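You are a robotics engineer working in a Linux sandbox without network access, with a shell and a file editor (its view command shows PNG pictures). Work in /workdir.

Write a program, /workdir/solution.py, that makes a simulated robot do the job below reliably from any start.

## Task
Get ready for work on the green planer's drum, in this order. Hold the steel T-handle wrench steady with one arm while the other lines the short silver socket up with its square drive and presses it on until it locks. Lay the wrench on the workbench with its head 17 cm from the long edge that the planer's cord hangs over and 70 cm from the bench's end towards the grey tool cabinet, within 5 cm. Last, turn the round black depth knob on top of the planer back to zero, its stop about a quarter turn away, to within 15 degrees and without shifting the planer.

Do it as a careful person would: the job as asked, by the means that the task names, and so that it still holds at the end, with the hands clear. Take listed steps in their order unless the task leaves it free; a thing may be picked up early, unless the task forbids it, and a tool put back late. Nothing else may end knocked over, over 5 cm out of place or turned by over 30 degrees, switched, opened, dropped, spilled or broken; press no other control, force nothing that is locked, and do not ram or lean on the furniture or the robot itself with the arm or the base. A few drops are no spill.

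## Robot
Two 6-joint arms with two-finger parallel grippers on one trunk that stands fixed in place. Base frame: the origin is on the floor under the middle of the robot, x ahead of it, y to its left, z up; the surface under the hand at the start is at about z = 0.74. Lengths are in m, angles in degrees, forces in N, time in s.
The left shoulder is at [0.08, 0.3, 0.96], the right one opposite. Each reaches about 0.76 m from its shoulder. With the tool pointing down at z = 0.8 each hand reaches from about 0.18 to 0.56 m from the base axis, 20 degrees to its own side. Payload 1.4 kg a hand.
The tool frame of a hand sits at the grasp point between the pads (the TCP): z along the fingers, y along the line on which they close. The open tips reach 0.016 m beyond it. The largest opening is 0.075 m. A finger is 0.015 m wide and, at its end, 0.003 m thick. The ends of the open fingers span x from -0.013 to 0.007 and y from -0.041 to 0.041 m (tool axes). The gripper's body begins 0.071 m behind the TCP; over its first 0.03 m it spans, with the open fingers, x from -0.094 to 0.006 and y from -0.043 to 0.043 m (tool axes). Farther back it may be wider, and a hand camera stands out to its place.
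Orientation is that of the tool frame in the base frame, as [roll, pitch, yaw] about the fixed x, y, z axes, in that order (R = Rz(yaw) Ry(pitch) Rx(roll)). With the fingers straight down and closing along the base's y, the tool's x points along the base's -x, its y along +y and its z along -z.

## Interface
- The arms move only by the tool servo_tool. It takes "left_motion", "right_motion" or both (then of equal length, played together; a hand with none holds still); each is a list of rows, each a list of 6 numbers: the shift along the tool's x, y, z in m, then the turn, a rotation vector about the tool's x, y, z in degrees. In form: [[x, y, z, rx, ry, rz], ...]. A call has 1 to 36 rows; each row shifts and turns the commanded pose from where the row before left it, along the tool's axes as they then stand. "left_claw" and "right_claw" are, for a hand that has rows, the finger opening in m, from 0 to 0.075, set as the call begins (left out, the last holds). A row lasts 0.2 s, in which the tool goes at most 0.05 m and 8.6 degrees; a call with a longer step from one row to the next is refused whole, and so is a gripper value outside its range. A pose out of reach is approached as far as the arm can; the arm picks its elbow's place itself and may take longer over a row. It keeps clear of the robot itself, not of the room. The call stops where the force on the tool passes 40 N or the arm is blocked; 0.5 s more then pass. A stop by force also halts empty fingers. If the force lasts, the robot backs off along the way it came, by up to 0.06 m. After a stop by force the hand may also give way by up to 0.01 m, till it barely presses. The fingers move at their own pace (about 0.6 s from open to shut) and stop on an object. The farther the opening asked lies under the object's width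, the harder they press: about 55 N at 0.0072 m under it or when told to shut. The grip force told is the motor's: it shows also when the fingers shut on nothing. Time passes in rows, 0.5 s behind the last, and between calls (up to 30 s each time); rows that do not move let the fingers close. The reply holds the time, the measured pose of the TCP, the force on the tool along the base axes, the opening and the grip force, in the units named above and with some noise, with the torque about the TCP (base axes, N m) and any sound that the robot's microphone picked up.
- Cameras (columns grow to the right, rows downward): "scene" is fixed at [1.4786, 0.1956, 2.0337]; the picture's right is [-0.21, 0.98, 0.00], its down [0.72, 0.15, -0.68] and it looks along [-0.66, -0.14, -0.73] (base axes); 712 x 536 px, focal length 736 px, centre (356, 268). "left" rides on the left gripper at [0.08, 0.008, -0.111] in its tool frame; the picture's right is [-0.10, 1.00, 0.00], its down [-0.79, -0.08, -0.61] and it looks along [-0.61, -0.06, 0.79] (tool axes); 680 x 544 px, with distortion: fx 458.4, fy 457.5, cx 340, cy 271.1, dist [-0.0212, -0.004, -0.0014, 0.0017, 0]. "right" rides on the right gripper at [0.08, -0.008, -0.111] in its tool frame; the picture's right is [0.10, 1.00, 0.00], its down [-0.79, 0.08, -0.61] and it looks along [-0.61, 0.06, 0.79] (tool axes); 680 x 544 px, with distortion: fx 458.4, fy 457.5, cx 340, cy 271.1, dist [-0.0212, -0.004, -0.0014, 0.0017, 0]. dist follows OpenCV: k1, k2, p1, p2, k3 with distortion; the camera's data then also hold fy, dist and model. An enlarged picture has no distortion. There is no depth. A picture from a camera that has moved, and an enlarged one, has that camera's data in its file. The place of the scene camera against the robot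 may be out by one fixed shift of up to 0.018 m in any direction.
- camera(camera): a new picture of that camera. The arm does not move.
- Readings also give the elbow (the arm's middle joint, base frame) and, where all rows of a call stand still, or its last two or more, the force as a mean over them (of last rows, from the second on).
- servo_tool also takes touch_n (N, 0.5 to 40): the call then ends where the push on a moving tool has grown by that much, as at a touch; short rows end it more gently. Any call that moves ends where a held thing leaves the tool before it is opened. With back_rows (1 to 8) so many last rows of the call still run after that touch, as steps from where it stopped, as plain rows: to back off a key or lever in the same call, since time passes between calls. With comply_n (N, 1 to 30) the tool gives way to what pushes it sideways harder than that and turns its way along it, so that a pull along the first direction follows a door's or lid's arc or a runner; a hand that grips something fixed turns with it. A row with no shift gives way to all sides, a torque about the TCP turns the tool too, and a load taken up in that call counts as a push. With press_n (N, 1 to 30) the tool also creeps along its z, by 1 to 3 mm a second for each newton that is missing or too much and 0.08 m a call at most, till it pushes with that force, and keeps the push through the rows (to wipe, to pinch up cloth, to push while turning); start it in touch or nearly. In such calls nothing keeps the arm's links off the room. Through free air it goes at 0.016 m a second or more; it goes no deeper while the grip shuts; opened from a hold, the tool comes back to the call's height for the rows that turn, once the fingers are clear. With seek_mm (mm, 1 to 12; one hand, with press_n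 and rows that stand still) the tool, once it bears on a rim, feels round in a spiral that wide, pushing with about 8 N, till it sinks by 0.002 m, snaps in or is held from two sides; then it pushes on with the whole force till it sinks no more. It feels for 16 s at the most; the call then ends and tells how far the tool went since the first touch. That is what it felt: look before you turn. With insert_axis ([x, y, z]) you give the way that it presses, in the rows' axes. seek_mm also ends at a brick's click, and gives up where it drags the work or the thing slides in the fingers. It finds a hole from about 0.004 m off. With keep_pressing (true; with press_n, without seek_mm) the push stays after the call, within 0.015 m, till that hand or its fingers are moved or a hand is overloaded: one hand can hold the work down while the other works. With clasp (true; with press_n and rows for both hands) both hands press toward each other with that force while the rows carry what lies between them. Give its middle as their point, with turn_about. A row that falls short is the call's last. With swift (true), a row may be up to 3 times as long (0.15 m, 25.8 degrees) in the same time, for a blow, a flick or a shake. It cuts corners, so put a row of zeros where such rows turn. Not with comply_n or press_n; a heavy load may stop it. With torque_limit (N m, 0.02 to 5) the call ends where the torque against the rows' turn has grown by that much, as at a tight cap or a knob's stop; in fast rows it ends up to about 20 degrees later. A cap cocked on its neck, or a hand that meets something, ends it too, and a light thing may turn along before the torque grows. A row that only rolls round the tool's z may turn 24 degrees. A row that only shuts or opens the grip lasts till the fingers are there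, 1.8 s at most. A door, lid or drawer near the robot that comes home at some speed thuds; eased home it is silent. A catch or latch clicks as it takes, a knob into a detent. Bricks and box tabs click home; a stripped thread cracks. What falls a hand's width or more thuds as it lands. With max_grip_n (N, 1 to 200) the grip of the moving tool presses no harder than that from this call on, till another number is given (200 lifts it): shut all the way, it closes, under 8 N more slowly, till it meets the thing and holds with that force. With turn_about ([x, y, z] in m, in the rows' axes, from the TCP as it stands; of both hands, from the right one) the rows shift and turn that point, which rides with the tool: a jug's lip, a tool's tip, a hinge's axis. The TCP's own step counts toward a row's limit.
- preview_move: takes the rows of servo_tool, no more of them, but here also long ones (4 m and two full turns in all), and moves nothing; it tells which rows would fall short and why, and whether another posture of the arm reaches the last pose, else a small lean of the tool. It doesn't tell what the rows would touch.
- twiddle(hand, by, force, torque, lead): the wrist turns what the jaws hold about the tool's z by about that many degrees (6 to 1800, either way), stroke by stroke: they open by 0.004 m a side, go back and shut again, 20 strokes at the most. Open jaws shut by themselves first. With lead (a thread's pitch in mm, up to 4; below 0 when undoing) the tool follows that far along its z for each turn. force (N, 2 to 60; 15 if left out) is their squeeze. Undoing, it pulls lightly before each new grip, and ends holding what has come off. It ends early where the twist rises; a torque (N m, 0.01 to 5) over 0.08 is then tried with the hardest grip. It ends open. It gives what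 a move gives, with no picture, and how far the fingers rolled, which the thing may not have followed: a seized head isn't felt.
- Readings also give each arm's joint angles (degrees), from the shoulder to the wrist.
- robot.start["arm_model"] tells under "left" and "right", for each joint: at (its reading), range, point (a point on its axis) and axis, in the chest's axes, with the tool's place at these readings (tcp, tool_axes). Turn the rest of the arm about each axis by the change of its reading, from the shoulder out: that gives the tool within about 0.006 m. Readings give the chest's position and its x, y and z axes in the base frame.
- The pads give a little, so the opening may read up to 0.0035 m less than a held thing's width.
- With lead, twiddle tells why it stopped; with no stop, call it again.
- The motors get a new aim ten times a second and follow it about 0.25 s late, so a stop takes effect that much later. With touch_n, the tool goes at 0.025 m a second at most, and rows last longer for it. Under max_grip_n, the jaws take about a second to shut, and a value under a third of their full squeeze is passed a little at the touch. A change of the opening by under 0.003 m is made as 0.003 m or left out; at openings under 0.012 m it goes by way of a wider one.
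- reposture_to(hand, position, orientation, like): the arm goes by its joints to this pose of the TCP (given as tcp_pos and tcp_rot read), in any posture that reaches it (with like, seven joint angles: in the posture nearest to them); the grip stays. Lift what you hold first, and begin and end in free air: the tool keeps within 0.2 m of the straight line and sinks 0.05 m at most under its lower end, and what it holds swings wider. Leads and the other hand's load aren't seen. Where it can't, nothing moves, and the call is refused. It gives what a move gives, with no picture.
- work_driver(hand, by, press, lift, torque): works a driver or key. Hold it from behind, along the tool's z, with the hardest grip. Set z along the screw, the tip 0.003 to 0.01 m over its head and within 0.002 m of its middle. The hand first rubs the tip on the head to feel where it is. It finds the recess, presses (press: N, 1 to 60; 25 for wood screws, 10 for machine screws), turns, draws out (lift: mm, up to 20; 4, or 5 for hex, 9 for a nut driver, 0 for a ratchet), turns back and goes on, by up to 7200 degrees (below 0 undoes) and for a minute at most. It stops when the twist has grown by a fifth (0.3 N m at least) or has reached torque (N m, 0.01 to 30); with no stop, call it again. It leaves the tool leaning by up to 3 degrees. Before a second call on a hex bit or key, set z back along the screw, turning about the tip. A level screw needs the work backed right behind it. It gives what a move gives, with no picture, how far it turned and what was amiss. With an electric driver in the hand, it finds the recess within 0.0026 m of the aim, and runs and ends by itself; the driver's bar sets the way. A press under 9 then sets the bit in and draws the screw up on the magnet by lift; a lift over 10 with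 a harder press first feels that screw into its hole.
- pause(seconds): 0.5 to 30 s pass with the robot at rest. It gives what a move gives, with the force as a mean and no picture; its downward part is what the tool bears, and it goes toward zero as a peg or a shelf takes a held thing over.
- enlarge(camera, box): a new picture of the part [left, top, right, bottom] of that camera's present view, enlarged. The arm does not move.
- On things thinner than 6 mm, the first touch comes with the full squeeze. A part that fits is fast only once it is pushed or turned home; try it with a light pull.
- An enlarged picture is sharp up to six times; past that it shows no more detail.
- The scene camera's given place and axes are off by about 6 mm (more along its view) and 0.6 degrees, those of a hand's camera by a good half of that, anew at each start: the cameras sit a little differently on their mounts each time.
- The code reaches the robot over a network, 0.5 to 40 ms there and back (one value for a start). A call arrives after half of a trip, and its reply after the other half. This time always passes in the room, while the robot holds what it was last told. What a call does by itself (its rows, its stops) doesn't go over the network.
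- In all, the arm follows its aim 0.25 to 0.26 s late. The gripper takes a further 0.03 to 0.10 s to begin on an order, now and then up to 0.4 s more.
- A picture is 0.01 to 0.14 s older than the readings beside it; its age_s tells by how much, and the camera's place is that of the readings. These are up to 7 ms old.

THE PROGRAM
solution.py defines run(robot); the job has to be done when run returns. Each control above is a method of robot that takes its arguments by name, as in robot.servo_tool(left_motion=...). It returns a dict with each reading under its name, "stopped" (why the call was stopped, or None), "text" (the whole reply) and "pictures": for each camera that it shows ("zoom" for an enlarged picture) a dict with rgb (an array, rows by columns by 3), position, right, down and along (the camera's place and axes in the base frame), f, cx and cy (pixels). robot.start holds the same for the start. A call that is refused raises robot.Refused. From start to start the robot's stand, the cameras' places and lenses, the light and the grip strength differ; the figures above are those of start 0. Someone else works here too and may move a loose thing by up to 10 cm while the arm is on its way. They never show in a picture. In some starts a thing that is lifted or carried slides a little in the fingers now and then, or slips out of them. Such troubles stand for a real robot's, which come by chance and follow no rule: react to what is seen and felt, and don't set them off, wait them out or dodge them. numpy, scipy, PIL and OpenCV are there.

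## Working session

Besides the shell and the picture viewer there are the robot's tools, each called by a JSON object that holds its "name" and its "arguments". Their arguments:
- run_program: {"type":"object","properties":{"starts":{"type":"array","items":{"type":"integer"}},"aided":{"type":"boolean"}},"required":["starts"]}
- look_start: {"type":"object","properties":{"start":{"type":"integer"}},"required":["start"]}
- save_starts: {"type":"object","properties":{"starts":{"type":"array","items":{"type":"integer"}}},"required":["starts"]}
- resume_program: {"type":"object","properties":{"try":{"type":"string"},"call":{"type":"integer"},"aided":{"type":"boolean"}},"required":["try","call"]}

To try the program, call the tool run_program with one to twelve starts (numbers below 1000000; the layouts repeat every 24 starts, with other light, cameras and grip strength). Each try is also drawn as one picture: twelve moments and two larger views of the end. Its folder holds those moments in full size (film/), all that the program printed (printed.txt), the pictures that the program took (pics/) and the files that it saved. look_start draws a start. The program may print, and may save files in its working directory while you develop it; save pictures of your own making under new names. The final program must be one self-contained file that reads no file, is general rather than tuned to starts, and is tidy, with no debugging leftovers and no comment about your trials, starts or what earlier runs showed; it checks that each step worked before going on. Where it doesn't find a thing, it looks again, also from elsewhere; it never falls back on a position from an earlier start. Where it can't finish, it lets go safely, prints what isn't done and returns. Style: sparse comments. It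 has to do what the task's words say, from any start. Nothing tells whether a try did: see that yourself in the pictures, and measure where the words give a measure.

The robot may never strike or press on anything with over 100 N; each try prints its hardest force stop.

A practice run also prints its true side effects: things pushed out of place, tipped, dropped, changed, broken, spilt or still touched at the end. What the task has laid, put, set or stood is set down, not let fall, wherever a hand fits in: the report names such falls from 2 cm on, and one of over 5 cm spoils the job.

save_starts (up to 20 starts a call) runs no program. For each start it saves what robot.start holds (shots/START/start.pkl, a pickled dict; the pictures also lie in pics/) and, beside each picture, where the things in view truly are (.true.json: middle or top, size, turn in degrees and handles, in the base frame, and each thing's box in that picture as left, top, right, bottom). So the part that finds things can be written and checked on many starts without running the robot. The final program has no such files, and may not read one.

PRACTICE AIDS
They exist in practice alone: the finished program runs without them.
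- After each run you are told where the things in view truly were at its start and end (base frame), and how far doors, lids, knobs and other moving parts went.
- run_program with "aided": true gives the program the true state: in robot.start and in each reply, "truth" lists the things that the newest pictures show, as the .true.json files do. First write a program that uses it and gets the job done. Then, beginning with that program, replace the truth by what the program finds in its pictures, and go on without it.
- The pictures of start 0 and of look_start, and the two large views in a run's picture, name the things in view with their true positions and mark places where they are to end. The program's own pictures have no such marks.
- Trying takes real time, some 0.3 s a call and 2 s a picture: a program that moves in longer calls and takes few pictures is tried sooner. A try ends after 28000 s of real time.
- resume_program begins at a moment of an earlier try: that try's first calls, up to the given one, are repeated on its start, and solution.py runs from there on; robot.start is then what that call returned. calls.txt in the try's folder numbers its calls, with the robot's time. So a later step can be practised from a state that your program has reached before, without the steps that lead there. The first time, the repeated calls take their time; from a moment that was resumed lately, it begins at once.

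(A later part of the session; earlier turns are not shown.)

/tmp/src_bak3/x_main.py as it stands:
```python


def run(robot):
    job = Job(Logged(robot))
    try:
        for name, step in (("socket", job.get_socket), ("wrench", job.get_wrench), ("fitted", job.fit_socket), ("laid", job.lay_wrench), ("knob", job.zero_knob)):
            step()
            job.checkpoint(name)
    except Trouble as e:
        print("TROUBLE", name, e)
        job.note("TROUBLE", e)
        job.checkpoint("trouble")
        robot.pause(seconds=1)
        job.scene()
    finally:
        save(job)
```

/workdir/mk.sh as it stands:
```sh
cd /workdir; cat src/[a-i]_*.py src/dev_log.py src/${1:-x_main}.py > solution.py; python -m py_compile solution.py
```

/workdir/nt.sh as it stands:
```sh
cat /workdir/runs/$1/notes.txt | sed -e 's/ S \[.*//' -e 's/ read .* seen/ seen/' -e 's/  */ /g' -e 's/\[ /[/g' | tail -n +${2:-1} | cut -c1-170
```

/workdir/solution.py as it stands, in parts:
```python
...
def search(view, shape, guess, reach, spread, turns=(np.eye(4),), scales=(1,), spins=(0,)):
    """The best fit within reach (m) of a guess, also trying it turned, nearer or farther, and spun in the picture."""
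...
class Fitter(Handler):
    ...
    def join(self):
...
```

```bash
cd /workdir; cat src/e_bench.py src/f_find.py
```

```text
# ---------------------------------------------------------------- the bench and the dial

CELL = 0.003


def from_above(view, T, xs, ys, step=1):
    """The picture's tones on a grid in the plane z = 0 of frame T, and the grid's pixels."""
    pixels = view.project(apply(T, np.stack(np.broadcast_arrays(xs[:, None], ys, 0), -1)))
    return view.sample(view.smooth(step)[0], pixels), pixels


def long_edge(view):
    """A frame on the bench's near edge, x into the top: there speckled floor gives way to plain wood."""
    xs, ys, found = np.arange(0.05, 0.55, CELL), np.arange(-0.6, 0.6, CELL), []
    for yaw in np.arange(-10, 10.1, 0.5):
        T = shift(0, 0, BENCH) @ turn(Z, yaw)
        tones, pixels = from_above(view, T, xs, ys)
        tone = tones[..., 0]
        rough = np.log(np.sqrt(cv2.blur((tone - cv2.blur(tone, (7, 1))) ** 2, (9, 1)) + 0.01) / tone)
        profile = np.percentile(np.where(view.holds(pixels), rough, 0), (25, 35, 45), axis=1).mean(0)
        mean = np.convolve(profile, np.ones(6) / 6, "valid")
        step = mean[:-6] - mean[6:]
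        found.append((step.max(), T @ shift(xs[step.argmax() + 6] - CELL / 2, 0, 0)))
    return max(found, key=lambda f: f[0])[1]


def bench_end(view, edge, start, clear):
    """Follows the plain wood along the near edge from y = start to the right; gives the y of its end, if that shows."""
    xs, ys = np.arange(0.015, 0.1, CELL), np.arange(start, start - 0.5, -CELL)
    tones, pixels = from_above(view, edge, xs, ys)
    seen = ~maximum_filter(~view.holds(pixels, 1) | (view.sample(clear, pixels) == 0), (1, 3))
    slope = np.linalg.norm(gaussian_filter1d(tones, 1, axis=1, order=1), axis=2)
    shown = np.r_[seen.sum(0) >= 12, False].argmin()
    crossing = [np.percentile(slope[seen[:, i], i], 30) for i in range(shown)]
    for i in range(10, shown - 1):
        if crossing[i] > max(8 * np.median(crossing[:i]), crossing[i + 1]):
            return ys[i]
    return None


def clear_of_arms(view, reply):
    """A mask of the picture that leaves out both arms."""
    mask = np.ones(view.rgb.shape[:2], np.uint8)
    for hand in SIDE:
        T, joints, _ = arm_chain(hand, joints_for(hand, tool_pose(reply, hand))[0])
        gripper = apply(T, [(-0.05, 0.05, -0.08), (-0.05, -0.05, -0.08), (0.06, 0, -0.12), (0, 0, -0.01)])
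        for a, b in list(zip(joints, joints[1:])) + [(joints[-1], p) for p in gripper]:
            thickness = 0.14 * view.f / np.linalg.norm(b - view.T[:3, 3])
            cv2.line(mask, *view.project([a, b]).astype(int).tolist(), 0, int(thickness))
    return mask


def read_dial(view, T, reach):
    """Finds the five white numbers on the knob's top near frame T; gives a score and a frame with x at the zero."""
    grid = np.arange(-reach - 0.021, reach + 0.021, MM)
    step = max(1, round(0.7 * MM * view.f / np.linalg.norm(T[:3, 3] - view.T[:3, 3])))
    marks = cv2.morphologyEx(from_above(view, T, grid, grid, step)[0][..., 0], cv2.MORPH_TOPHAT, np.ones((7, 7)))
    light = cv2.GaussianBlur(marks, (0, 0), 1.8)
    face = np.hypot(*np.mgrid[-19:20, -19:20]) < 19.5
    mean, square = (cv2.filter2D(m, -1, face / face.sum())[21:-21, 21:-21] for m in (light, light ** 2))
    spread = np.sqrt(np.maximum(square - mean ** 2, 0) + 6 ** 2)
    found = []
    for zero in range(0, 360, 2):
        spots = [np.round(21 + 14.7 * level(zero - 60 * k)[:2]).astype(int) for k in range(5)]
        numbers = np.array([light[i:i + len(mean), j:j + len(mean)] for i, j in spots])
        score = ((numbers.mean(0) + numbers.min(0)) / 2 - mean) / spread
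        i, j = np.unravel_index(score.argmax(), score.shape)
        found.append((score[i, j], T @ shift(grid[i + 21], grid[j + 21], 0) @ turn(Z, zero)))
    return max(found, key=lambda f: f[0])


def planer_place(view):
    """Where most of the planer's green is, judged against the picture's own colour cast."""
    xs, ys = np.arange(0.2, 0.9, 0.005), np.arange(-0.7, 0.7, 0.005)
    pixels = from_above(view, shift(0, 0, BENCH + 0.07), xs, ys)[1]
    r, g, b = np.moveaxis(np.log(view.sample(cv2.blur(view.rgb, (3, 3)), pixels) + 10.0), -1, 0)
    green = (g - r > np.percentile(g - r, 30) + 0.2) & (g - b > 0.05) & view.holds(pixels)
    i, j = np.unravel_index(cv2.GaussianBlur(green.astype(np.float32), (0, 0), 14).argmax(), green.shape)
    return np.array([xs[i], ys[j], KNOB_TOP])


# ---------------------------------------------------------------- finding things

def bar_pose(place, yaw, roll):
    """A wrench with a level bar. At roll 180 its drive hangs down; at 90 and 270 it lies on its side."""
    return shift(place) @ turn(Z, yaw) @ turn(X, roll)


def bar_angles(W):
    yaw = heading(W[:3, 0])
    return yaw, np.arctan2(-W[:3, 2] @ level(yaw + 90), W[2, 2]) / RAD % 360


def lying(place, azimuth, up=1):
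    """A socket on its side, with its hex end towards the azimuth and down on the bench."""
    return frame(place, level(azimuth) - 0.125 * Z, up * Z)


def bench_grid(z, pitch):
    return [np.array([x, y, z]) for x in np.arange(0.2 + pitch / 2, 0.8, pitch) for y in np.arange(-0.65 + pitch / 2, 0.65, pitch)]


def sweep(view, shape, z, turns=(np.eye(4),), spacing=3, count=3, coarseness=0.115):
    """The best matches of a shape anywhere on the level z that the view shows."""
    pitch = coarseness * (view.T[2, 3] - BENCH)
    places = [p for p in bench_grid(z, pitch) if view.holds(view.project(p), -pitch / 2 * view.f / np.linalg.norm(p - view.T[:3, 3]))]
    return scan(view, shape, [shift(p) @ T for p in places for T in turns], 0.73 * pitch, 1, spacing, count, True)


def match_wrench(view, shape_of, z, rolls):
    """Looks for the head with stubs of its bar, then tries the whole bar."""
    found, whole = [], shape_of(length=100)
    turns = [bar_pose(0 * Z, yaw, roll) for yaw in range(90, 270, 10) for roll in rolls]
    for head, W in sweep(view, shape_of(length=28), z, turns, coarseness=0.155):
        yaw, roll = bar_angles(W)
        poses = [bar_pose(W[:3, 3], yaw + a, roll + b) for a in range(-10, 11) for b in (-10, 0, 10)]
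        for bar, W in scan(view, whole, poses, 0.003, 1, 3, 1, True):
            found.append(((head + bar + refine(view, whole, W, W, [0.003] * 3 + [6, 1, 2], 4, (2, 1)).score) / 3, W))
    return found


class Finder(Body):
    """Places are given in the scene camera's reckoning; each arm's own differs from it by an offset."""

    def __init__(self, robot):
        super().__init__(robot)
        self.offsets, self.doubts, self.upset = [(None, np.zeros(3))], [], False
        self.edge, self.end = long_edge(self.views["scene"]), None

    def offset(self, hand):
        common = np.median([o for _, o in self.offsets], 0)
        own = [o for h, o in self.offsets if h == hand and np.linalg.norm((o - common)[:2]) < 0.03]
        return (own[-1] if own else common) * [1, 1, 0]

    def scene(self):
        return View(self.robot.camera(camera="scene")["pictures"]["scene"])

    def close_view(self, hand, points, margin):
        view = self.look(hand, points, margin)
        view.covers += fingers(self.tool(hand), self.width(hand))
        return view

    def view_from(self, hand, T):
        self.swing(hand, T, claw=OPEN)
        view = self.close_view(hand, [T[:3, 3]], 1)
        view.T = shift(-self.offset(hand)) @ view.T
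        return view

    def tiles(self, hints):
        """Enlarged scene views around the hints, then all over the bench, without repeats."""
        views = []
        for p in list(hints) + bench_grid(BENCH, 0.25):
            if self.views["scene"].holds(self.views["scene"].project(p)) and not any(v.holds(v.project(p), 90) for v in views):
                views.append(self.look("scene", [p], 0.18))
                yield views[-1]

    def outlooks(self):
        """Views of the bench from the robot's side, through the free hands' cameras."""
        for hand in self.free():
            views = [self.view_from(hand, shift(x, y * SIDE[hand], 1.0) @ turn(Y, 185)) for x, y in ((0.25, 0.35), (0.27, 0.1))]
            self.park(hand)
            yield from views

    def hunt(self, name, hints, match, sure):
        """Goes through views till a match is sure; a fair one is left for a hand's camera to judge."""
        found = [(0, None)]
        for views in (self.tiles(hints), self.outlooks()):
            for view in views:
                for score, T in match(view):
                    far = min((np.linalg.norm(T[:3, 3] - p) for p in hints), default=0)
                    doubts = sum(np.linalg.norm(T[:3, 3] - p) < 0.03 for p in self.doubts)
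                    if (inv(self.edge) @ T)[0, 3] > 0:
                        found.append((score - 0.3 * min(far, 0.3) - 0.04 * doubts, T))
                score, T = max(found, key=lambda f: f[0])
                self.note("hunt", name, score, None if T is None else tw(T), view=view)
                if score > sure:
                    return T
            if score > 0.8 * sure:
                return T
        raise Trouble(f"the {name} was not found")

    def likely_places(self, shape, z, spacing):
        return [T[:3, 3] for _, T in sweep(self.scene(), shape, z, spacing=spacing, count=4)]

    def changes(self):
        """A map of the scene, from 0 to 1, of where things have come or gone since the start."""
        change = (self.scene().tones - self.views["scene"].tones)[..., 0]
        change = abs(cv2.GaussianBlur(change, (0, 0), 1) - cv2.GaussianBlur(change, (0, 0), 10))
        return np.minimum(cv2.dilate(cv2.GaussianBlur(change, (0, 0), 4), np.ones((9, 9))) / 10, 1)

    def find_socket(self, hints=()):
        """After a trouble it may also lie on its side, where the scene has changed."""
        def fallen(view):
            for score, S in sweep(view, shape, BENCH + LYING, [lying(0 * Z, a) for a in range(0, 360, 12)], count=6):
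                fit = refine(view, shape, S, S, [0.003] * 3 + [5, 2, 0.01], 4, (2, 1))
                changed = view.sample(changes, self.views["scene"].project(apply(S, [0.02 * Z])))[0]
                yield (score + fit.score) / 2 - 0.18 + 0.13 * changed, S

        shape = socket_shape()
        if not self.upset:
            return self.hunt("socket", hints or self.likely_places(shape, BENCH, 2), lambda view: sweep(view, shape, BENCH), 0.36)
        changes = self.changes()
        return self.hunt("socket", hints, lambda view: sweep(view, shape, BENCH) + list(fallen(view)), 0.39)

    def find_wrench(self):
        def match(view):
            fallen = match_wrench(view, wrench_shape, BENCH + RADIUS, (90, 270)) if self.upset else []
            return match_wrench(view, wrench_shape, RIM + 0.006, (160, 180, 200)) + fallen

        return self.hunt("wrench", self.likely_places(dish_shape(), RIM, 4), match, 0.39)

    def find_fitted(self):
        return self.hunt("wrench", [self.goal()], lambda view: match_wrench(view, fitted_shape, BENCH + RADIUS, (90, 270)), 0.37)

    def find_dish(self):
        return self.hunt("dish", self.likely_places(dish_shape(), RIM, 4), lambda view: sweep(view, dish_shape(), RIM), 0.3)[:3, 3]

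    def find_dial(self, hint=None):
        """The depth knob's top, with x at its zero."""
        if hint is None:
            hint = self.hunt("depth knob", [planer_place(self.scene())],
                             lambda view: [read_dial(view, shift(view.on_level(view.size / 2, KNOB_TOP)), 0.24)], 2.0)[:3, 3]
        view = self.look("scene", [hint], 0.05)
        score, dial = read_dial(view, shift(hint), 0.02)
        self.note("dial", score, dial[:3, 3], heading(dial[:3, 0]), view=view, fits=[(knob_shape(), dial)])
        if score < 1.7:
            raise Trouble("the depth knob's dial was not seen")
        return dial

    def survey(self):
        """Finds the bench's end on the right, in the scene or else with the right hand's camera."""
        view = self.scene()
        self.end = bench_end(view, self.edge, -0.48, clear_of_arms(view, self.reply))
        for start, lean in ((-0.5, 0), (-0.68, -25)):
            if self.end is None:
                view = self.view_from("right", shift(apply(self.edge, [0.04, -0.62, 0.14]) + self.offset("right")) @ turn(X, lean) @ turn(Y, 180))
                self.end = bench_end(view, self.edge, start, np.ones(view.rgb.shape[:2], np.uint8))
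                self.note("hand end", self.end, view=view)
        self.note("bench", self.edge[:3, 3], heading(self.edge[:3, 0]), self.end)
        if self.end is None:
            raise Trouble("the bench's end was not found")

    def goal(self):
        return apply(self.edge, [FROM_EDGE, self.end + FROM_END, 0])

    def spot(self, hand, shape, guess, reach, least, spread, turns):
        """Where a thing lies as the hand's camera sees it. spread: how far it may be turned about its axes."""
        view = self.close_view(hand, apply(guess, [(0, 0, 0.02)]), reach + 0.03)
        depth = min(reach, 0.02) / np.linalg.norm(guess[:3, 3] - view.T[:3, 3])
        fit = search(view, shape, guess, reach, (0.008, 0.008, 0.008, *spread), turns, (1 - depth, 1, 1 + depth))
        self.note("spot", hand, fit.score, tw(inv(guess) @ fit.T), view=view, fits=[(shape, fit.T)])
        if fit.score < least:
            self.doubts.append(guess[:3, 3] - self.offset(hand))
            raise Trouble("the hand's camera does not see what it is to take")
        return fit.T
```

```bash
cd /workdir; cat src/g_hands.py src/h_fit.py
```

```text
# ---------------------------------------------------------------- taking and putting down

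PAD = shift(-0.0045, 0, 0.007)      # the middle of the finger pads, in the tool frame
WEIGHT = {"socket": 0, "wrench": 4.0}


def socket_grip(slant):
    return PAD @ turn(Y, slant) @ turn(X, 180) @ shift(0, 0, -0.039)


def head_grip(slant):
    return PAD @ turn(Y, slant) @ shift(0, 0, 0.003)


def bar_grip(roll=90, slant=26):
    """From above and beside the head of a wrench on its side, with the drive a little up."""
    return PAD @ shift(0, 0, 0.001) @ turn(Y, slant) @ turn(X, -94 if roll < 180 else 94) @ shift(0.045, 0, 0)


def in_fingers(shape, grip, width):
    shape.hulls += fingers(inv(grip), width)
    return shape


def room(hand, T, dish=None):
    """The least of what a pose leaves the joints (degrees), and the hand from the robot's beam, bench and dish (mm)."""
    camera, heel = apply(T, [(0.08, 0, -0.111), (-0.094, 0, -0.071)])
    gaps = [max(camera[0] - 0.195, camera[2] - 0.86)]
    for p, size in ((camera, 0.035), (heel, 0)):
        gaps.append(p[2] - BENCH - size)
        if dish is not None:
            gaps.append(max(np.linalg.norm((p - dish)[:2]) - BAR, p[2] - RIM - 0.012) - size)
    return min(joints_for(hand, T)[1], min(gaps) / MM)


def easiest(choices, goals, dish=None):
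    """The first choice that leaves enough room, else the one that leaves most. goals gives its hand and tool poses."""
    def least_room(choice):
        hand, *poses = goals(*choice)
        return min(15, *(room(hand, U, dish) for T in poses for U in (T, shift(0, 0, 0.07) @ T)))

    best = max(choices, key=least_room)
    if least_room(best) < 0:
        raise Trouble("no grip is in reach")
    return best


class Handler(Finder):
    def __init__(self, robot):
        super().__init__(robot)
        self.holds, self.dish = {}, None

    def thing(self, hand):
        return self.tool(hand) @ self.held[hand]

    def by_head(self, hand):
        return self.holds.get(hand) == "wrench" and abs(self.held[hand][1, 2]) < 0.5

    def hold(self, hand, name, grip):
        self.holds[hand], self.held[hand], self.load[hand] = name, grip, (WEIGHT[name], grip[:3, 3])

    def forget(self, hand):
        del self.holds[hand], self.held[hand]
        self.load[hand] = (0, np.zeros(3))

    def grasp(self, hand, name, shape, guess, tool_for, looks, least, widths):
        """Closes in on a thing look by look and grips it; gives where it was. looks: reach, stand-off, spread, turns."""
        for reach, back, spread, turns in looks:
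            guess = self.spot(hand, shape, guess, reach, least, spread, turns)
            T = tool_for(guess)
            self.move(hand, *([T @ shift(0, 0, -0.05)] if reach > 0.03 else []), T @ shift(0, 0, -back))
            self.settle(hand)
        self.claw(hand, 0)
        self.note(name, "width", self.width(hand), tw(inv(self.want[hand]) @ self.tool(hand)))
        if not widths[0] < self.width(hand) < widths[1]:
            raise Trouble(f"the {name} was missed")
        return guess

    def take_socket(self, S, hands):
        """Takes the socket by its neck, standing or lying; gives the hand."""
        def posed(hand, azimuth, slant):
            p = S[:3, 3] + self.offset(hand)
            return shift(p) @ turn(Z, azimuth + 180) if standing else lying(p, heading(S[:3, 2]), np.sign(slant))

        standing = S[2, 2] > 0.7
        if not standing:
            self.dish = self.find_dish()
        usual = {"left": ((40, 30), (-55, -35, -75, -10)), "right": ((20, 35, 5), (0, 25, -25, 50))}
        choices = ([(h, a, s) for h in hands for s in usual[h][0] for a in usual[h][1]] if standing else
                   [(h, 0, s) for s in (-60, 60, 120, 95) for h in hands])
        hand, azimuth, slant = easiest(choices, lambda h, a, s: (h, posed(h, a, s) @ inv(socket_grip(s))), self.dish)
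        guess, grip = posed(hand, azimuth, slant), socket_grip(slant)
        self.note("socket grip", hand, azimuth, slant, room(hand, guess @ inv(grip)))
        self.swing(hand, guess @ inv(grip) @ shift(0, 0, -0.065), claw=0.045)
        near = tilts((-3, 3), (-3, 3))
        first = ((1.5, 1.5, 0.01), near) if standing else ((8, 2, 0.01), tilts(range(-12, 13, 6)))
        seen = self.grasp(hand, "socket", socket_shape(), guess, lambda U: frame(U[:3, 3], U[:3, 2], guess[:3, 0]) @ inv(grip),
                          [(0.07, 0.012, *first), (0.012, 0, (4, 4, 0.01), near)], 0.4, (0.012, 0.017))
        self.offsets.append((hand, seen[:3, 3] - S[:3, 3]))
        self.hold(hand, "socket", grip)
        self.move(hand, shift(0, 0, 0.08) @ self.want[hand])
        return hand

    def take_head(self, W):
        """The right hand takes the wrench off the dish by its head."""
        def tool_for(W, slant, roll, swivel=0):
            return bar_pose(W[:3, 3], bar_angles(W)[0] + swivel, roll) @ inv(head_grip(slant))

        yaw, roll = bar_angles(W)
        guess = bar_pose(W[:3, 3] + self.offset("right"), yaw, np.clip(roll, 165, 195))
        slant, roll = easiest([(s, r) for s in (25, 35, 45) for r in (180, 172)], lambda s, r: ("right", tool_for(guess, s, r)))
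        self.swing("right", tool_for(guess, slant, roll, 35 if yaw % 360 < 165 else 0) @ shift(0, 0, -0.085), claw=0.05)
        looks = [(0.05, 0.015, (6, 6, 4), tilts(range(-14, 15, 7), (0,), (-4, 0, 4))), (0.012, 0, (6, 6, 4), tilts((0,), (0,), (-3, 0, 3)))]
        seen = self.grasp("right", "wrench", wrench_shape(), guess, lambda U: tool_for(U, slant, roll), looks, 0.35, (0.018, 0.024))
        self.offsets.append(("right", seen[:3, 3] - W[:3, 3]))
        self.hold("right", "wrench", head_grip(slant))
        self.move("right", shift(0, 0, 0.07) @ self.want["right"], pace=0.7)

    def take_bar(self, W, shape):
        """Takes a wrench that lies on the bench by its bar; gives the hand."""
        def posed(hand, flip):
            return shift(self.offset(hand)) @ W @ turn(Z, flip)

        def tool_for(U, slant):
            yaw, roll = bar_angles(U)
            return bar_pose(U[:3, 3], yaw, 90 if roll < 180 else 270) @ inv(bar_grip(roll, slant))

        choices = [(h, flip, s) for s in (26, 10) for h in self.free() for flip in (0, 180)]
        hand, flip, slant = easiest(choices, lambda h, flip, s: (h, tool_for(posed(h, flip), s)))
        guess = posed(hand, flip)
        self.note("bar grip", hand, flip, slant)
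        self.swing(hand, tool_for(guess, slant) @ shift(0, 0, -0.07), claw=0.03)
        looks = [(reach, back, (5, 3, 3), tilts((-8, 0, 8), (-4, 0, 4))) for reach, back in ((0.05, 0.02), (0.012, 0))]
        seen = self.grasp(hand, "bar", shape, guess, lambda U: tool_for(U, slant), looks, 0.35, (0.009, 0.015))
        self.offsets.append((hand, seen[:3, 3] - W[:3, 3]))
        self.hold(hand, "wrench", bar_grip(bar_angles(guess)[1], slant))
        self.move(hand, shift(0, 0, 0.08) @ self.want[hand], pace=0.7)
        return hand

    def carry_wrench(self, hand, place, yaw, roll):
        """Keeps the sliding bar level on the way."""
        W = self.want[hand] @ self.held[hand]
        start, end = np.r_[W[:3, 3], bar_angles(W)], np.r_[place, yaw, roll]
        start[3] %= 360
        lean = inv(bar_pose(start[:3], *start[3:])) @ W
        steps = [(start + t * (end - start), t) for t in eased(rows_for(W, bar_pose(place, yaw, roll), 0.7))]
        path = [bar_pose(s[:3], *s[3:]) @ blend(lean, np.eye(4), t) @ inv(self.held[hand]) for s, t in steps]
        self.note("carry margin", min(room(hand, T) for T in path))
        self.follow({hand: path})

    def set_down(self, hand, T, width):
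        """Lowers what the hand holds to about tool pose T, lets go and withdraws."""
        self.move(hand, shift(0, 0, 0.02) @ T, pace=0.7)
        self.settle(hand)
        self.lower(hand, T)
        self.note("down", self.thing(hand)[:3, 3], self.want[hand][2, 3] - self.tool(hand)[2, 3])
        self.load[hand] = (0, np.zeros(3))
        self.move(hand, shift(0, 0, self.tool(hand)[2, 3] - self.want[hand][2, 3] - 0.001) @ self.want[hand])
        self.withdraw(hand, width)

    def withdraw(self, hand, width):
        self.claw(hand, width)
        if hand in self.held:
            self.forget(hand)
        self.move(hand, shift(0, 0, 0.03) @ self.want[hand] @ shift(0, 0, -0.06))
        self.trim[hand] = np.zeros(6)

    def stand_socket(self, hand):
        """Stands the socket between the arms; one that is held askew is laid there for a better grip. Gives the place."""
        def tool_for(azimuth):
            if abs(slant) > 80:
                return lying(place + LYING * Z, azimuth) @ inv(self.held[hand])
            return shift(place) @ turn(Z, azimuth + 180) @ turn(Y, np.clip(slant, -48, 48) - slant) @ inv(self.held[hand])

        place = apply(self.edge, [0.16, 0.05, 0]) + self.offset(hand)
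        slant = np.arctan2(-self.held[hand][0, 2], -self.held[hand][2, 2]) / RAD
        azimuths = (90, -75) if abs(slant) > 80 else sorted(range(-180, 180, 15), key=lambda a: abs(a + 60 * SIDE[hand]))
        T = tool_for(*easiest([(a,) for a in azimuths], lambda a: (hand, tool_for(a)), self.dish))
        self.note("stand", hand, slant, tw(T), room(hand, T))
        self.swing(hand, shift(0, 0, 0.09) @ T)
        self.set_down(hand, T, 0.045)
        return place

    def rest_wrench(self, hand):
        """Lays the wrench across the dish, where it hangs with its drive down."""
        self.dish = self.find_dish()
        place = self.dish + self.offset(hand) + 0.014 * Z
        roll = 180 if self.by_head(hand) else bar_angles(self.want[hand] @ self.held[hand])[1]
        yaw, = easiest([(135,), (150,), (120,)], lambda yaw: (hand, bar_pose(place, yaw, roll) @ inv(self.held[hand])))
        self.carry_wrench(hand, place + 0.06 * Z, yaw, roll)
        self.set_down(hand, bar_pose(place, yaw, roll) @ inv(self.held[hand]), self.width(hand) + 0.02)
        self.park(hand)

    def empty_hands(self):
        if len(self.held) == 2:
            self.swing("left", shift(0, 0, 0.08) @ self.home["left"])
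        for hand in ("right", "left"):
            if self.holds.get(hand) == "wrench":
                self.rest_wrench(hand)
            elif hand in self.holds:
                self.stand_socket(hand)
                self.park(hand)


# ---------------------------------------------------------------- pressing the socket on

class Fitter(Handler):
    """The right hand holds the wrench and the left the socket. Places by the drive are in mm, along its axes."""

    def __init__(self, robot):
        super().__init__(robot)
        self.link, self.roll = np.eye(4), 0

    def held_wrench(self, length=75):
        return in_fingers(wrench_shape(True, length), self.held["right"], self.width("right"))

    def held_socket(self, mouth=False):
        return in_fingers(socket_shape(mouth, True), self.held["left"], self.width("left"))

    def drive(self):
        """The tip of the wrench's drive, in the left arm's reckoning."""
        return self.thing("right") @ self.link @ shift(0, 0, TIP)

    def seated(self):
        """The wrench's pose in the frame of the locked socket."""
        return turn(Z, -90 - self.roll) @ shift(0, 0, -SEAT)

    def left_for(self, drive, v):
        return drive @ untwist(np.r_[np.multiply(v[:3], MM), v[3:6]]) @ turn(Z, 90 + self.roll) @ inv(self.held["left"])

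    def relative(self):
        v = twist(inv(self.drive()) @ self.thing("left") @ turn(Z, -90 - self.roll))
        return np.r_[v[:3] / MM, v[3:]]

    def peek(self, place, reach):
        """The right camera looks under the bar into the socket's mouth; gives how far its square is turned, if seen."""
        self.move("left", self.left_for(self.drive(), (*place, 0, 0, 0)), about=self.held["left"])
        W, S = self.thing("right"), self.thing("right") @ inv(self.thing("right") @ self.link) @ self.thing("left")
        view = self.close_view("right", [W[:3, 3], apply(W, [0.03, 0, 0]), S[:3, 3]], 0.025 + 0.7 * reach)
        wrench = search(view, self.held_wrench(), W, 0.01, [0.003] * 3 + [2, 4, 5], tilts((0,), (-6, -2, 2, 6), (-6, -2, 2, 6)), (0.96, 1, 1.04))
        view.covers += [moved_hull(wrench.T, h) for h in wrench_shape(length=BAR / MM).hulls]
        shape = self.held_socket(mouth=True)
        socket = search(view, shape, S, reach, [0.008] * 3 + [4, 4, 8], tilts((-3, 3), (-3, 3), range(-45, 45, 15)), 1 + np.linspace(-3, 3, 3) * reach)
        square, angles = Shape().polygon(4, 12.97, 0), np.arange(-45, 45, 2)
        votes = [edge_terms(view, square, socket.T @ turn(Z, a), 6, 1, 2)[1].max(1).mean() for a in angles]
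        seen = socket.T @ turn(Z, angles[np.argmax(votes)])
        socket = refine(view, shape, seen, seen, [0.002] * 3 + [3, 3, 3], 9, (2, 1))
        self.note("peek", place, wrench.score, socket.score, max(votes), np.median(votes), "W", tw(inv(W) @ wrench.T), "S", tw(inv(S) @ socket.T),
                  view=view, fits=[(self.held_wrench(), wrench.T), (shape, socket.T)])
        if wrench.score < 0.3 or socket.score < 0.5:
            return None
        self.held["right"] = inv(self.tool("right")) @ wrench.T
        relative, expected = inv(wrench.T) @ socket.T, heading((inv(W) @ S)[:3, 0])
        off = wrap(heading(relative[:3, 0]), 90)
        self.link = inv(wrench.T) @ self.thing("left") @ inv(relative @ turn(Z, wrap(expected - heading(relative[:3, 0]))))
        self.roll = wrap(expected - 90 - off + 40, 90) - 40
        self.note("peeked", "off", off, "roll", self.roll, "link", tw(self.link))
        return off

    def sight(self, reach=0.012):
        """The left camera measures socket and drive against each other."""
        W, S, before = self.thing("right") @ self.link, self.thing("left"), self.relative()
        view = self.close_view("left", [W[:3, 3], apply(S, 0.04 * Z)], 0.01 + reach)
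        socket = search(view, self.held_socket(), S, 0.01, [0.004] * 3 + [3, 3, 0.01], scales=(0.97, 1, 1.03), spins=range(-6, 7, 3))
        view.covers += [moved_hull(socket.T, h) for h in socket_shape().hulls]
        head = search(view, self.held_wrench(20), W, reach, [0.005] * 3 + [3, 3, 3], scales=(0.96, 1, 1.04), spins=range(-8, 9, 2))
        wrench = polish(view, self.held_wrench(), head.T, W, [0.004] * 3 + [4, 4, 4])
        self.note("sight", socket.score, head.score, wrench.score, "W", tw(inv(W) @ wrench.T), "S", tw(inv(S) @ socket.T),
                  view=view, fits=[(self.held_wrench(), wrench.T), (self.held_socket(), socket.T)])
        if min(socket.score, head.score) < 0.3 or wrench.score < 0.5:
            raise Trouble("socket and drive were not seen together")
        self.held["left"] = inv(self.tool("left")) @ socket.T
        self.link = inv(self.thing("right")) @ wrench.T
        self.roll += self.relative()[5] - before[5]
        self.note("seen", self.relative().round(1))
        return self.relative()

    def steer(self, drive, start, *keys):
        """Leads the socket through keys: rows, then its place, its turn and the force on it, in the drive's axes."""
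        states = [np.array(start, float)]
        for rows, *key in keys:
            states += list(np.linspace(states[-1], np.concatenate(key), rows + 1)[1:])
        points = {"left": self.held["left"][:3, 3], "right": apply(self.held["right"], TIP * Z)}
        self.follow({"left": [self.left_for(drive, v) for v in states[1:]], "right": [self.want["right"]] * (len(states) - 1)},
                    {h: [(SIDE[h] * drive[:3, :3] @ v[6:], points[h]) for v in states[1:]] for h in SIDE})
        self.note("steer", self.relative().round(1), self.reply["left_force"], self.reply["right_force"], self.heard)
        return states[-1]

    def catch(self, corner):
        """Dips one corner of the drive into the tilted mouth, slides its walls against it and rights the socket."""
        side = np.r_[corner, 0]
        tilt = 9 * np.cross(Z, side)
        above = np.r_[4.5 * side + 5 * Z, tilt, 0, 0, 0]
        for _ in range(3):
            self.move("left", self.left_for(self.drive(), above), about=self.held["left"])
            self.settle("left")
            if np.abs(self.sight()[:3] - above[:3]).max() < 2:
                break
        drive, against = self.drive(), -3 * side - 3 * Z
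        state = self.steer(drive, above, (6, 4.5 * side - Z, tilt, -2.5 * Z), (7, -2 * Z, tilt, against),
                           (2, -2 * Z, tilt + 5 * Z, against), (3, -2 * Z, tilt - 5 * Z, against), (2, -2 * Z, tilt, against))
        state = self.steer(drive, state, (8, -5 * Z, -0.3 * tilt, -2 * side - 5 * Z),
                           *[(2, -10 * Z, 3 * level(a), -6 * Z) for a in (0, 90, 180, 270)], (1, -10 * Z, 0 * Z, -6 * Z))
        return drive, state

    def press(self, drive, state):
        """Presses the socket home and tries it with a light pull; tells whether it held."""
        for push, wobble in ((20, 0), (24, 2), (29, 2), (34, 3)):
            keys = [(2, -15 * Z, wobble * level(a), -push * Z) for a in (0, 120, 240) if wobble]
            state = self.steer(drive, state, *keys, (1 if wobble else 6, -15 * Z, 0 * Z, -push * Z))
            if "snap" in self.heard or self.relative()[2] < -45:
                break
        state = self.steer(drive, state, (6, -15 * Z, 0 * Z, 0 * Z))
        seat = self.relative()[2] * Z
        state = self.steer(drive, state, (4, seat, 0 * Z, 6 * Z))
        held = self.relative()[2] < seat[2] + 12 and "pop" not in self.heard
        state = self.steer(drive, state, (4, seat, 0 * Z, 0 * Z))
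        return held and ("snap" in self.heard or self.sight()[2] < -14), state

    def align(self):
        """Brings the socket before the drive with their squares matched."""
        self.link, self.roll = np.eye(4), -25
        self.swing("left", self.left_for(self.drive(), (0, -20, 75, 0, 0, 0)))
        self.settle("left")
        places = iter([(-4, -34, 38), (-18, -48, 34), (10, -22, 34), (10, -46, 34), (-18, -22, 34)])
        off = None
        for _ in range(7):
            off = self.peek(next(places, (0, -28, 40)), 0.028) if off is None else self.peek((0, -28, 40), 0.014)
            if off is not None and abs(off) < 12:
                self.move("left", self.left_for(self.drive(), (0, 0, 25, 0, 0, 0)), self.left_for(self.drive(), (0, 0, 13, 0, 0, 0)), about=self.held["left"])
                return self.sight(0.018)
        raise Trouble("the socket's mouth was not seen")

    def join(self):
        corners = sorted([(1, -1), (-1, -1), (1, 1), (-1, 1)], key=lambda c: -min(10, joints_for(
            "left", self.left_for(self.drive(), (0, 0, 0, -9 * c[1], 9 * c[0], 0)))[1]))
        for corner in corners:
            self.heard = ""
            drive, state = self.catch(corner)
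            place = self.relative()
            self.note("caught", corner, place)
            if -24 < place[2] < -8 and np.hypot(*place[:2]) < 11:
                locked, state = self.press(drive, state)
                if locked:
                    self.link = inv(self.thing("right")) @ self.thing("left") @ self.seated()
                    return
            self.heard = ""
            self.steer(drive, state, (4, state[:3], 0 * Z, 0 * Z), (8, 15 * Z, 0 * Z, 0 * Z))
            self.sight(0.018)
        raise Trouble("the socket did not go on")
```

```bash
cd /workdir; cat src/i_job.py; cat src/x_fault.py; cat src/x_main.py; cat src/dev_log.py
```

```text
# ---------------------------------------------------------------- the job

TRIES = 8


class Job(Fitter):
    def __init__(self, robot):
        super().__init__(robot)
        self.locked = self.laid = self.zeroed = False
        self.first_heading, self.misfits = None, 0

    def get_socket(self):
        """Brings the socket into the left hand; from the right side, or fallen, it is first stood between the arms."""
        S = self.find_socket()
        for _ in range(4):
            if S[2, 2] > 0.7 and S[1, 3] > -0.06:
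                return self.take_socket(S, ["left"])
            self.swing("left", shift(-0.05, 0.12, 0.04) @ self.home["left"])
            hand = self.take_socket(S, ["right"] if S[2, 2] > 0.7 else SIDE)
            place = self.stand_socket(hand)
            if self.end is None and hand == "right":
                self.survey()
            self.park(hand)
            S = self.find_socket([place - self.offset(hand)])
            self.offsets.append((hand, place - S[:3, 3]))
        raise Trouble("the socket does not stay standing")

    def get_wrench(self):
        self.swing("left", shift(0, 0, 0.08) @ self.home["left"])
        if self.end is None:
            self.survey()
        for _ in range(3):
            W = self.find_wrench()
            if W[2, 3] > RIM:
                return self.take_head(W)
            self.rest_wrench(self.take_bar(W, wrench_shape(length=75)))
        raise Trouble("the wrench does not stay on the dish")

    def assemble(self):
        if self.holds.get("left") != "socket" or self.misfits > 1:
            self.empty_hands()
            self.misfits = 0
            self.get_socket()
            self.checkpoint("socket")
        if "right" in self.held and not self.by_head("right"):
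            self.rest_wrench("right")
        if "right" not in self.held:
            self.get_wrench()
        self.carry_wrench("right", (0.47, 0.04, 0.96), 172, 90)
        self.settle("right")
        self.checkpoint("wrench")
        self.misfits += 1
        self.align()
        self.join()
        self.locked, self.misfits = True, 0
        self.checkpoint("fitted")

    def hand_over(self):
        """The left hand leaves the socket and takes the bar, so that the lock bears no weight."""
        grip, W = bar_grip(), self.thing("right") @ self.link
        if "left" in self.held:
            self.claw("left", 0.045)
            self.forget("left")
            self.move("left", shift(0.03 * W[:3, 2]) @ self.want["left"] @ shift(0, 0, -0.04))
            self.trim["left"] = np.zeros(6)
        self.swing("left", shift(0.07 * W[:3, 2]) @ W @ inv(grip) @ shift(0, 0, -0.07), claw=0.03)
        self.move("left", W @ inv(grip) @ shift(0, 0, -0.05))
        shape = in_fingers(fitted_shape(75), self.held["right"], self.width("right"))
        looks = [(reach, back, (3, 3, 3), tilts((0,), (-4, 0, 4), (-4, 0, 4))) for reach, back in ((0.025, 0.02), (0.012, 0))]
        self.grasp("left", "bar", shape, W, lambda U: U @ inv(grip), looks, 0.3, (0.009, 0.015))
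        self.hold("left", "wrench", grip)
        self.load["right"] = (0, np.zeros(3))
        self.follow({h: [self.want[h]] * 3 for h in SIDE})
        self.claw("right", 0.036)
        self.forget("right")
        self.move("right", self.want["right"] @ shift(0, 0, -0.07))
        self.park("right")

    def lay_wrench(self):
        if self.by_head("right"):
            self.hand_over()
        W = None if self.held else self.find_fitted()
        for tolerance in (0.025, 0.035, 0.045):
            hand = next(iter(self.held)) if self.held else self.take_bar(W, fitted_shape(75))
            roll = 84 if bar_angles(self.thing(hand))[1] < 180 else 276
            W = bar_pose(self.goal() + self.offset(hand) + 0.022 * Z, 176, roll) @ shift(0, 0, -MIDDLE)
            self.carry_wrench(hand, W[:3, 3] + 0.045 * Z, 176, roll)
            self.set_down(hand, W @ inv(self.held[hand]), 0.026)
            self.park(hand)
            self.listen()
            if not self.locked:
                raise Trouble("the socket came loose")
            self.laid = True
            W = self.find_fitted()
            miss = np.linalg.norm((apply(W, MIDDLE * Z) - self.goal())[:2])
            self.note("laid", (apply(W, MIDDLE * Z) - self.goal()) * 1000, self.heard)
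            self.laid = miss < tolerance
            if self.laid:
                return self.checkpoint("laid")
        raise Trouble("the wrench does not lie in its place")

    def turn_knob(self, place, angle):
        """Turns the knob clockwise in strokes, with a grip light enough to slip at its stop."""
        def tool_for(azimuth, slant, height=0):
            return shift(place + height * Z) @ turn(Z, azimuth) @ turn(Y, 180 - slant) @ inv(PAD)

        strokes = int(angle / 52) + 1
        arc = angle / strokes
        first, slant = easiest([(a, s) for s in (25, 32, 40, 50) for a in (25, 15, 35)],
                               lambda a, s: ("left", tool_for(a, s, -0.01), tool_for(a - arc, s, -0.01)))
        self.note("knob grip", first, slant, arc)
        self.swing("left", tool_for(first, slant, 0.07), claw=0.064)
        for stroke in range(strokes):
            for reach, height in ((0.05, 0.022), (0.012, -0.006))[stroke > 0:]:
                place = self.spot("left", knob_shape(), shift(place), reach, 0.3, (3, 3, 0.01), tilts((-3, 3), (-3, 3)))[:3, 3]
                self.move("left", tool_for(first, slant, height))
                self.settle("left")
            self.claw("left", 0, 9)
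            self.note("knob width", self.width("left"), tw(inv(self.want["left"]) @ self.tool("left")))
            if not 0.042 < self.width("left") < 0.051:
                raise Trouble("the knob was missed")
            self.follow({"left": [tool_for(first - t * arc, slant, -0.006) for t in eased(int(5 + arc / 3))]})
            self.note("turned", tw(inv(self.want["left"]) @ self.tool("left")), self.reply["left_force"], self.reply["left_ft_torque"], self.heard)
            self.claw("left", 0.064)
            self.move("left", shift(0, 0, 0.028) @ self.want["left"])
            if stroke + 1 < strokes:
                self.follow({"left": [tool_for(first - (1 - t) * arc, slant, 0.022) for t in eased(int(5 + arc / 5))]})
        self.move("left", shift(0, 0, 0.06) @ self.want["left"])
        self.park("left")

    def zero_knob(self):
        """Turns until the dial no longer follows the hand: then the knob is at its stop."""
        dial = self.find_dial()
        if self.first_heading is None:
            self.first_heading = heading(dial[:3, 0])
        turned = wrap(self.first_heading - heading(dial[:3, 0]))
        for _ in range(4):
            self.turn_knob(dial[:3, 3] + self.offset("left"), max(QUARTER + 6 - turned, 18))
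            dial = self.find_dial(dial[:3, 3])
            before, turned = turned, wrap(self.first_heading - heading(dial[:3, 0]))
            if abs(turned - before) < 5 and turned > QUARTER / 2:
                self.zeroed = True
                return
        raise Trouble("the knob did not come to its stop")

    def listen(self):
        """The socket's lock snaps as it takes and pops as it lets go."""
        for sound in re.findall("snap|pop", self.heard)[-1:]:
            self.locked = sound == "snap"

    def regain(self):
        """After a trouble: feels what the hands still hold, and brings them clear of each other and the bench."""
        self.upset = True
        self.take_in(self.robot.pause(seconds=1.5))
        for hand in [h for h in self.held if self.width(h) < 0.008]:
            self.forget(hand)
        self.listen()
        if self.locked and self.holds == {"left": "socket"}:
            self.hold("left", "wrench", self.held["left"] @ self.seated())
        if len(self.held) == 2 and not self.locked:
            self.move("left", shift(0.05 * self.thing("right")[:3, 2]) @ self.want["left"], pace=0.5)
        for hand in self.free():
            if gap(self.want[hand], self.home[hand])[0] > 0.07 or self.width(hand) < 0.008:
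                with suppress(Trouble):
                    self.withdraw(hand, min(max(self.width(hand) + 0.016, 0.03), OPEN))
                self.park(hand)

    def remaining(self):
        steps = ((self.locked, "pressing the socket on", self.assemble), (self.laid, "laying the wrench in its place", self.lay_wrench),
                 (self.zeroed, "turning the depth knob to zero", self.zero_knob))
        return [(name, step) for done, name, step in steps if not done]


def run(robot):
    job = Job(robot)
    setbacks, troubles = 0, (Trouble, robot.Refused, ValueError)
    while job.remaining() and setbacks < TRIES:
        name, step = job.remaining()[0]
        try:
            step()
        except troubles as trouble:
            print(f"While {name}: {trouble}")
            job.note("TROUBLE", name, trouble)
            setbacks += 1
            with suppress(*troubles):
                job.regain()
    if job.remaining():
        for _ in range(2):
            with suppress(*troubles):
                job.empty_hands()
        print("Not done:", "; ".join(name for name, _ in job.remaining()))


final_run, PlainJob, JOBS = run, Job, []


def run(robot):
    global Job
    def Job(r):
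        JOBS.append(PlainJob(Logged(r)))
        return JOBS[-1]
    try:
        final_run(robot)
    finally:
        save(JOBS[-1])


import os
main_run = run
PLAN = eval(open("/workdir/faults.txt").read())


def drop(job, hand):
    job.note("INJECT drop", hand, job.tool(hand)[:3, 3])
    job.robot.servo_tool(**{hand + "_motion": [[0] * 6] * 5, hand + "_claw": 0.06})
    job.robot.servo_tool(**{hand + "_motion": [[0] * 6] * 5, hand + "_claw": 0})
    raise Trouble("injected")


def after(method, count, action):
    plain, calls = getattr(PlainJob, method), []
    def wrapped(self, *a, **k):
        out = plain(self, *a, **k)
        calls.append(1)
        if len(calls) == count:
            return action(self, out)
        return out
    setattr(PlainJob, method, wrapped)


def tipped(job, hand, degrees, yaw=0):
    p = job.want[hand][:3, 3]
    job.swing(hand, shift(p) @ turn(Z, yaw) @ turn(X, degrees) @ shift(-p) @ job.want[hand])
    drop(job, hand)


def run(robot):
    key = ",".join("%.4f" % v for v in robot.start["left_tcp_pos"] + robot.start["right_tcp_pos"])
    with open("/workdir/fault_count.txt", "a") as f:
        f.write(key + "\n")
    n = open("/workdir/fault_count.txt").read().split().index(key)
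    print("FAULT", PLAN[n % len(PLAN)])
    exec(PLAN[n % len(PLAN)])
    main_run(robot)


final_run, PlainJob, JOBS = run, Job, []


def run(robot):
    global Job
    def Job(r):
        JOBS.append(PlainJob(Logged(r)))
        return JOBS[-1]
    try:
        final_run(robot)
    finally:
        save(JOBS[-1])


import pickle
np.set_printoptions(precision=3, suppress=True, linewidth=190)


def tw(T):
    return (twist(T) * [1e3, 1e3, 1e3, 1, 1, 1]).round(1)


class Logged:
    """Development wrapper: records every call."""
    def __init__(self, robot):
        self.r, self.Refused, self.start = robot, robot.Refused, robot.start
        self.log = [("start", {}, self.slim(robot.start))]
        self.truth = {}
        self.keep(robot.start)

    def keep(self, out):
        for t in out.get("truth") or []:
            self.truth[t["name"]] = t

    def slim(self, out):
        o = dict(out)
        o["pictures"] = {k: {a: b for a, b in p.items() if a != "rgb"} for k, p in out.get("pictures", {}).items()}
        return o

    def __getattr__(self, name):
        def call(**kw):
            out = getattr(self.r, name)(**kw)
            self.keep(out)
            self.log.append((name, kw, self.slim(out)))
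            return out
        return call


NOTES, BASE, FITS = [], [0], []


def fmt(x):
    if isinstance(x, (float, np.floating)):
        return "%.4g" % x if abs(x) < 0.1 else "%.2f" % x
    if isinstance(x, tuple):
        return "(" + " ".join(map(fmt, x)) + ")"
    return str(x)


def note(self, *what, view=None, fits=()):
    n = len(self.robot.log) - 1 + BASE[0]
    NOTES.append("%3d %5.1f " % (n, self.reply["time_s"]) + " ".join(map(fmt, what)))
    if view is not None:
        im = view.rgb.copy()
        for k, (shape, T) in enumerate(fits):
            for p in view.outline(shape, T, 7)[1]:
                cv2.circle(im, tuple((p * 8).round().clip(-1e6, 1e6).astype(int).tolist()), 8, [(255, 0, 0), (0, 255, 0), (0, 100, 255)][k % 3], -1, cv2.LINE_AA, 3)
        cv2.putText(im, "%d %s" % (n, what[0]), (4, 22), 0, 0.8, (255, 0, 255), 2)
        cv2.imwrite("fit_%03d_%d.jpg" % (n, len(NOTES)), im[..., ::-1])
        FITS.append((n, what[0], view.T, [T for _, T in fits], view.covers))


def checkpoint(self, name):
    state = {k: v for k, v in self.__dict__.items() if k != "robot"}
    for v in state["views"].values():
        v.blurred, v.maps = {}, {}
    state["call"] = len(self.robot.log) - 1 + BASE[0]
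    state["views"] = {k: dict(v.__dict__, tones=None) for k, v in state["views"].items()}
    pickle.dump(state, open("state_%s.pkl" % name, "wb"))
    self.note("CHECKPOINT", name)


def save(job):
    pickle.dump(job.robot.log, open("log.pkl", "wb"))
    pickle.dump(FITS, open("fits.pkl", "wb"))
    open("notes.txt", "w").write("\n".join(NOTES) + "\n")


def probe(self):
    keep = dict(self.held), self.link, self.roll
    try:
        self.sight(0.01)
    except Trouble:
        pass
    self.held, self.link, self.roll = keep


Job.note, Job.checkpoint, Job.probe = note, checkpoint, probe


def resumed(robot, run, name):
    state = pickle.load(open("/workdir/runs/%s/state_%s.pkl" % (run, name), "rb"))
    BASE[0] = state.pop("call", 0)
    job = Job.__new__(Job)
    job.__dict__.update(state)
    job.robot = Logged(robot)
    for k, d in state["views"].items():
        job.views[k] = View(dict(f=d["f"], cx=d["centre"][0] + .5, cy=d["centre"][1] + .5, position=d["T"][:3, 3], along=d["T"][:3, 2], right=d["T"][:3, 0], rgb=d["rgb"]))
    return job
```

```bash
cd /workdir; cat > final.py <<'EOF'
import ast, glob, re, sys
text = "".join(open(f).read() for f in sorted(glob.glob("src/[a-i]_*.py")))
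lines = text.split("\n")
def dev(c):
    return isinstance(c, ast.Call) and isinstance(c.func, ast.Attribute) and c.func.attr in ("note", "checkpoint", "probe")
drop = set()
for n in ast.walk(ast.parse(text)):
    if isinstance(n, ast.Expr) and dev(n.value):
        drop |= set(range(n.lineno - 1, n.end_lineno))
    if isinstance(n, ast.Return) and dev(n.value):
        lines[n.lineno - 1] = re.sub(r"return .*", "return", lines[n.lineno - 1])
out = "\n".join(l for i, l in enumerate(lines) if i not in drop).rstrip("\n") + "\n"
tree = ast.parse(out)
assert not re.search(r"\bnote\(|checkpoint|\btw\(", out)
open(sys.argv[1] if len(sys.argv) > 1 else "solution.py", "w").write(out)
# names that are defined but never used
defs = {n.name for n in ast.walk(tree) if isinstance(n, (ast.FunctionDef, ast.ClassDef))}
defs |= {t.id for n in tree.body if isinstance(n, ast.Assign) for a in n.targets for t in ast.walk(a) if isinstance(t, ast.Name)}
for d in sorted(defs):
    if len(re.findall(r"\b%s\b" % d, out)) < 2 and d not in ("run", "__init__"):
        print("unused", d)
for f in [n for n in ast.walk(tree) if isinstance(n, ast.FunctionDef)]:
    stored = {n.id for n in ast.walk(f) if isinstance(n, ast.Name) and isinstance(n.ctx, ast.Store)} | {a.arg for a in f.args.args}
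    loaded = {n.id for n in ast.walk(f) if isinstance(n, ast.Name) and isinstance(n.ctx, ast.Load)}
    for v in stored - loaded - {"_", "self"}:
        print("unused local", f.name, v)
print(len(out.split("\n")), "lines; longest", max(map(len, out.split("\n"))))
EOF
python final.py; python -m py_compile solution.py
```

```text
unused OTHER
1422 lines; longest 158
```

```bash
cd /workdir; ls runs/ | tail -22; cat runs/036_6/notes.txt | head -60; cat tr.py nt2.sh
```

```text
030_start2002
030_start30303
030_start404040
030_start555
030_start6161
030_start77777
030_start808
030_start999001
031_start37
032_start37
033_start37
034_start0
034_start1
034_start37
035_start2
035_start3
035_start4
035_start5
036_start2
036_start5
036_start6
036_start7
import pickle,sys,numpy as np
log=pickle.load(open(f'runs/{sys.argv[1]}/log.pkl','rb')); lo=int(sys.argv[2]) if len(sys.argv)>2 else 0; hi=int(sys.argv[3]) if len(sys.argv)>3 else 999
for i,(n,kw,o) in enumerate(log):
    t={x['name']:x for x in o.get('truth') or []}
    if lo<=i<=hi and n!='enlarge':
        a,b,c=t.get('sliding t-handle'),t.get('ten millimetre socket'),t.get('t-handle bar')
        print(i,o.get('time_s'),[k[0] for k in kw if 'motion' in k],a and (a['centre'],a['tilt']),c and (c['axis'],c['now']),b and (b['centre'],b['tilt']),o.get('heard') or '',o.get('stopped') or '')
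sh /workdir/nt.sh $1 | sed -n '/INJECT/,$p' | awk '{k=$3 $4 $5 $6 $7; if ($3=="hunt") {if (k!=p) print; p=k} else {print; p=""}}' | grep -v -e steer -e seen -e sight -e peek -e "carry margin" | cut -c1-${3:-105} | head -${2:-20}cat: runs/036_6/notes.txt: No such file or directory
```

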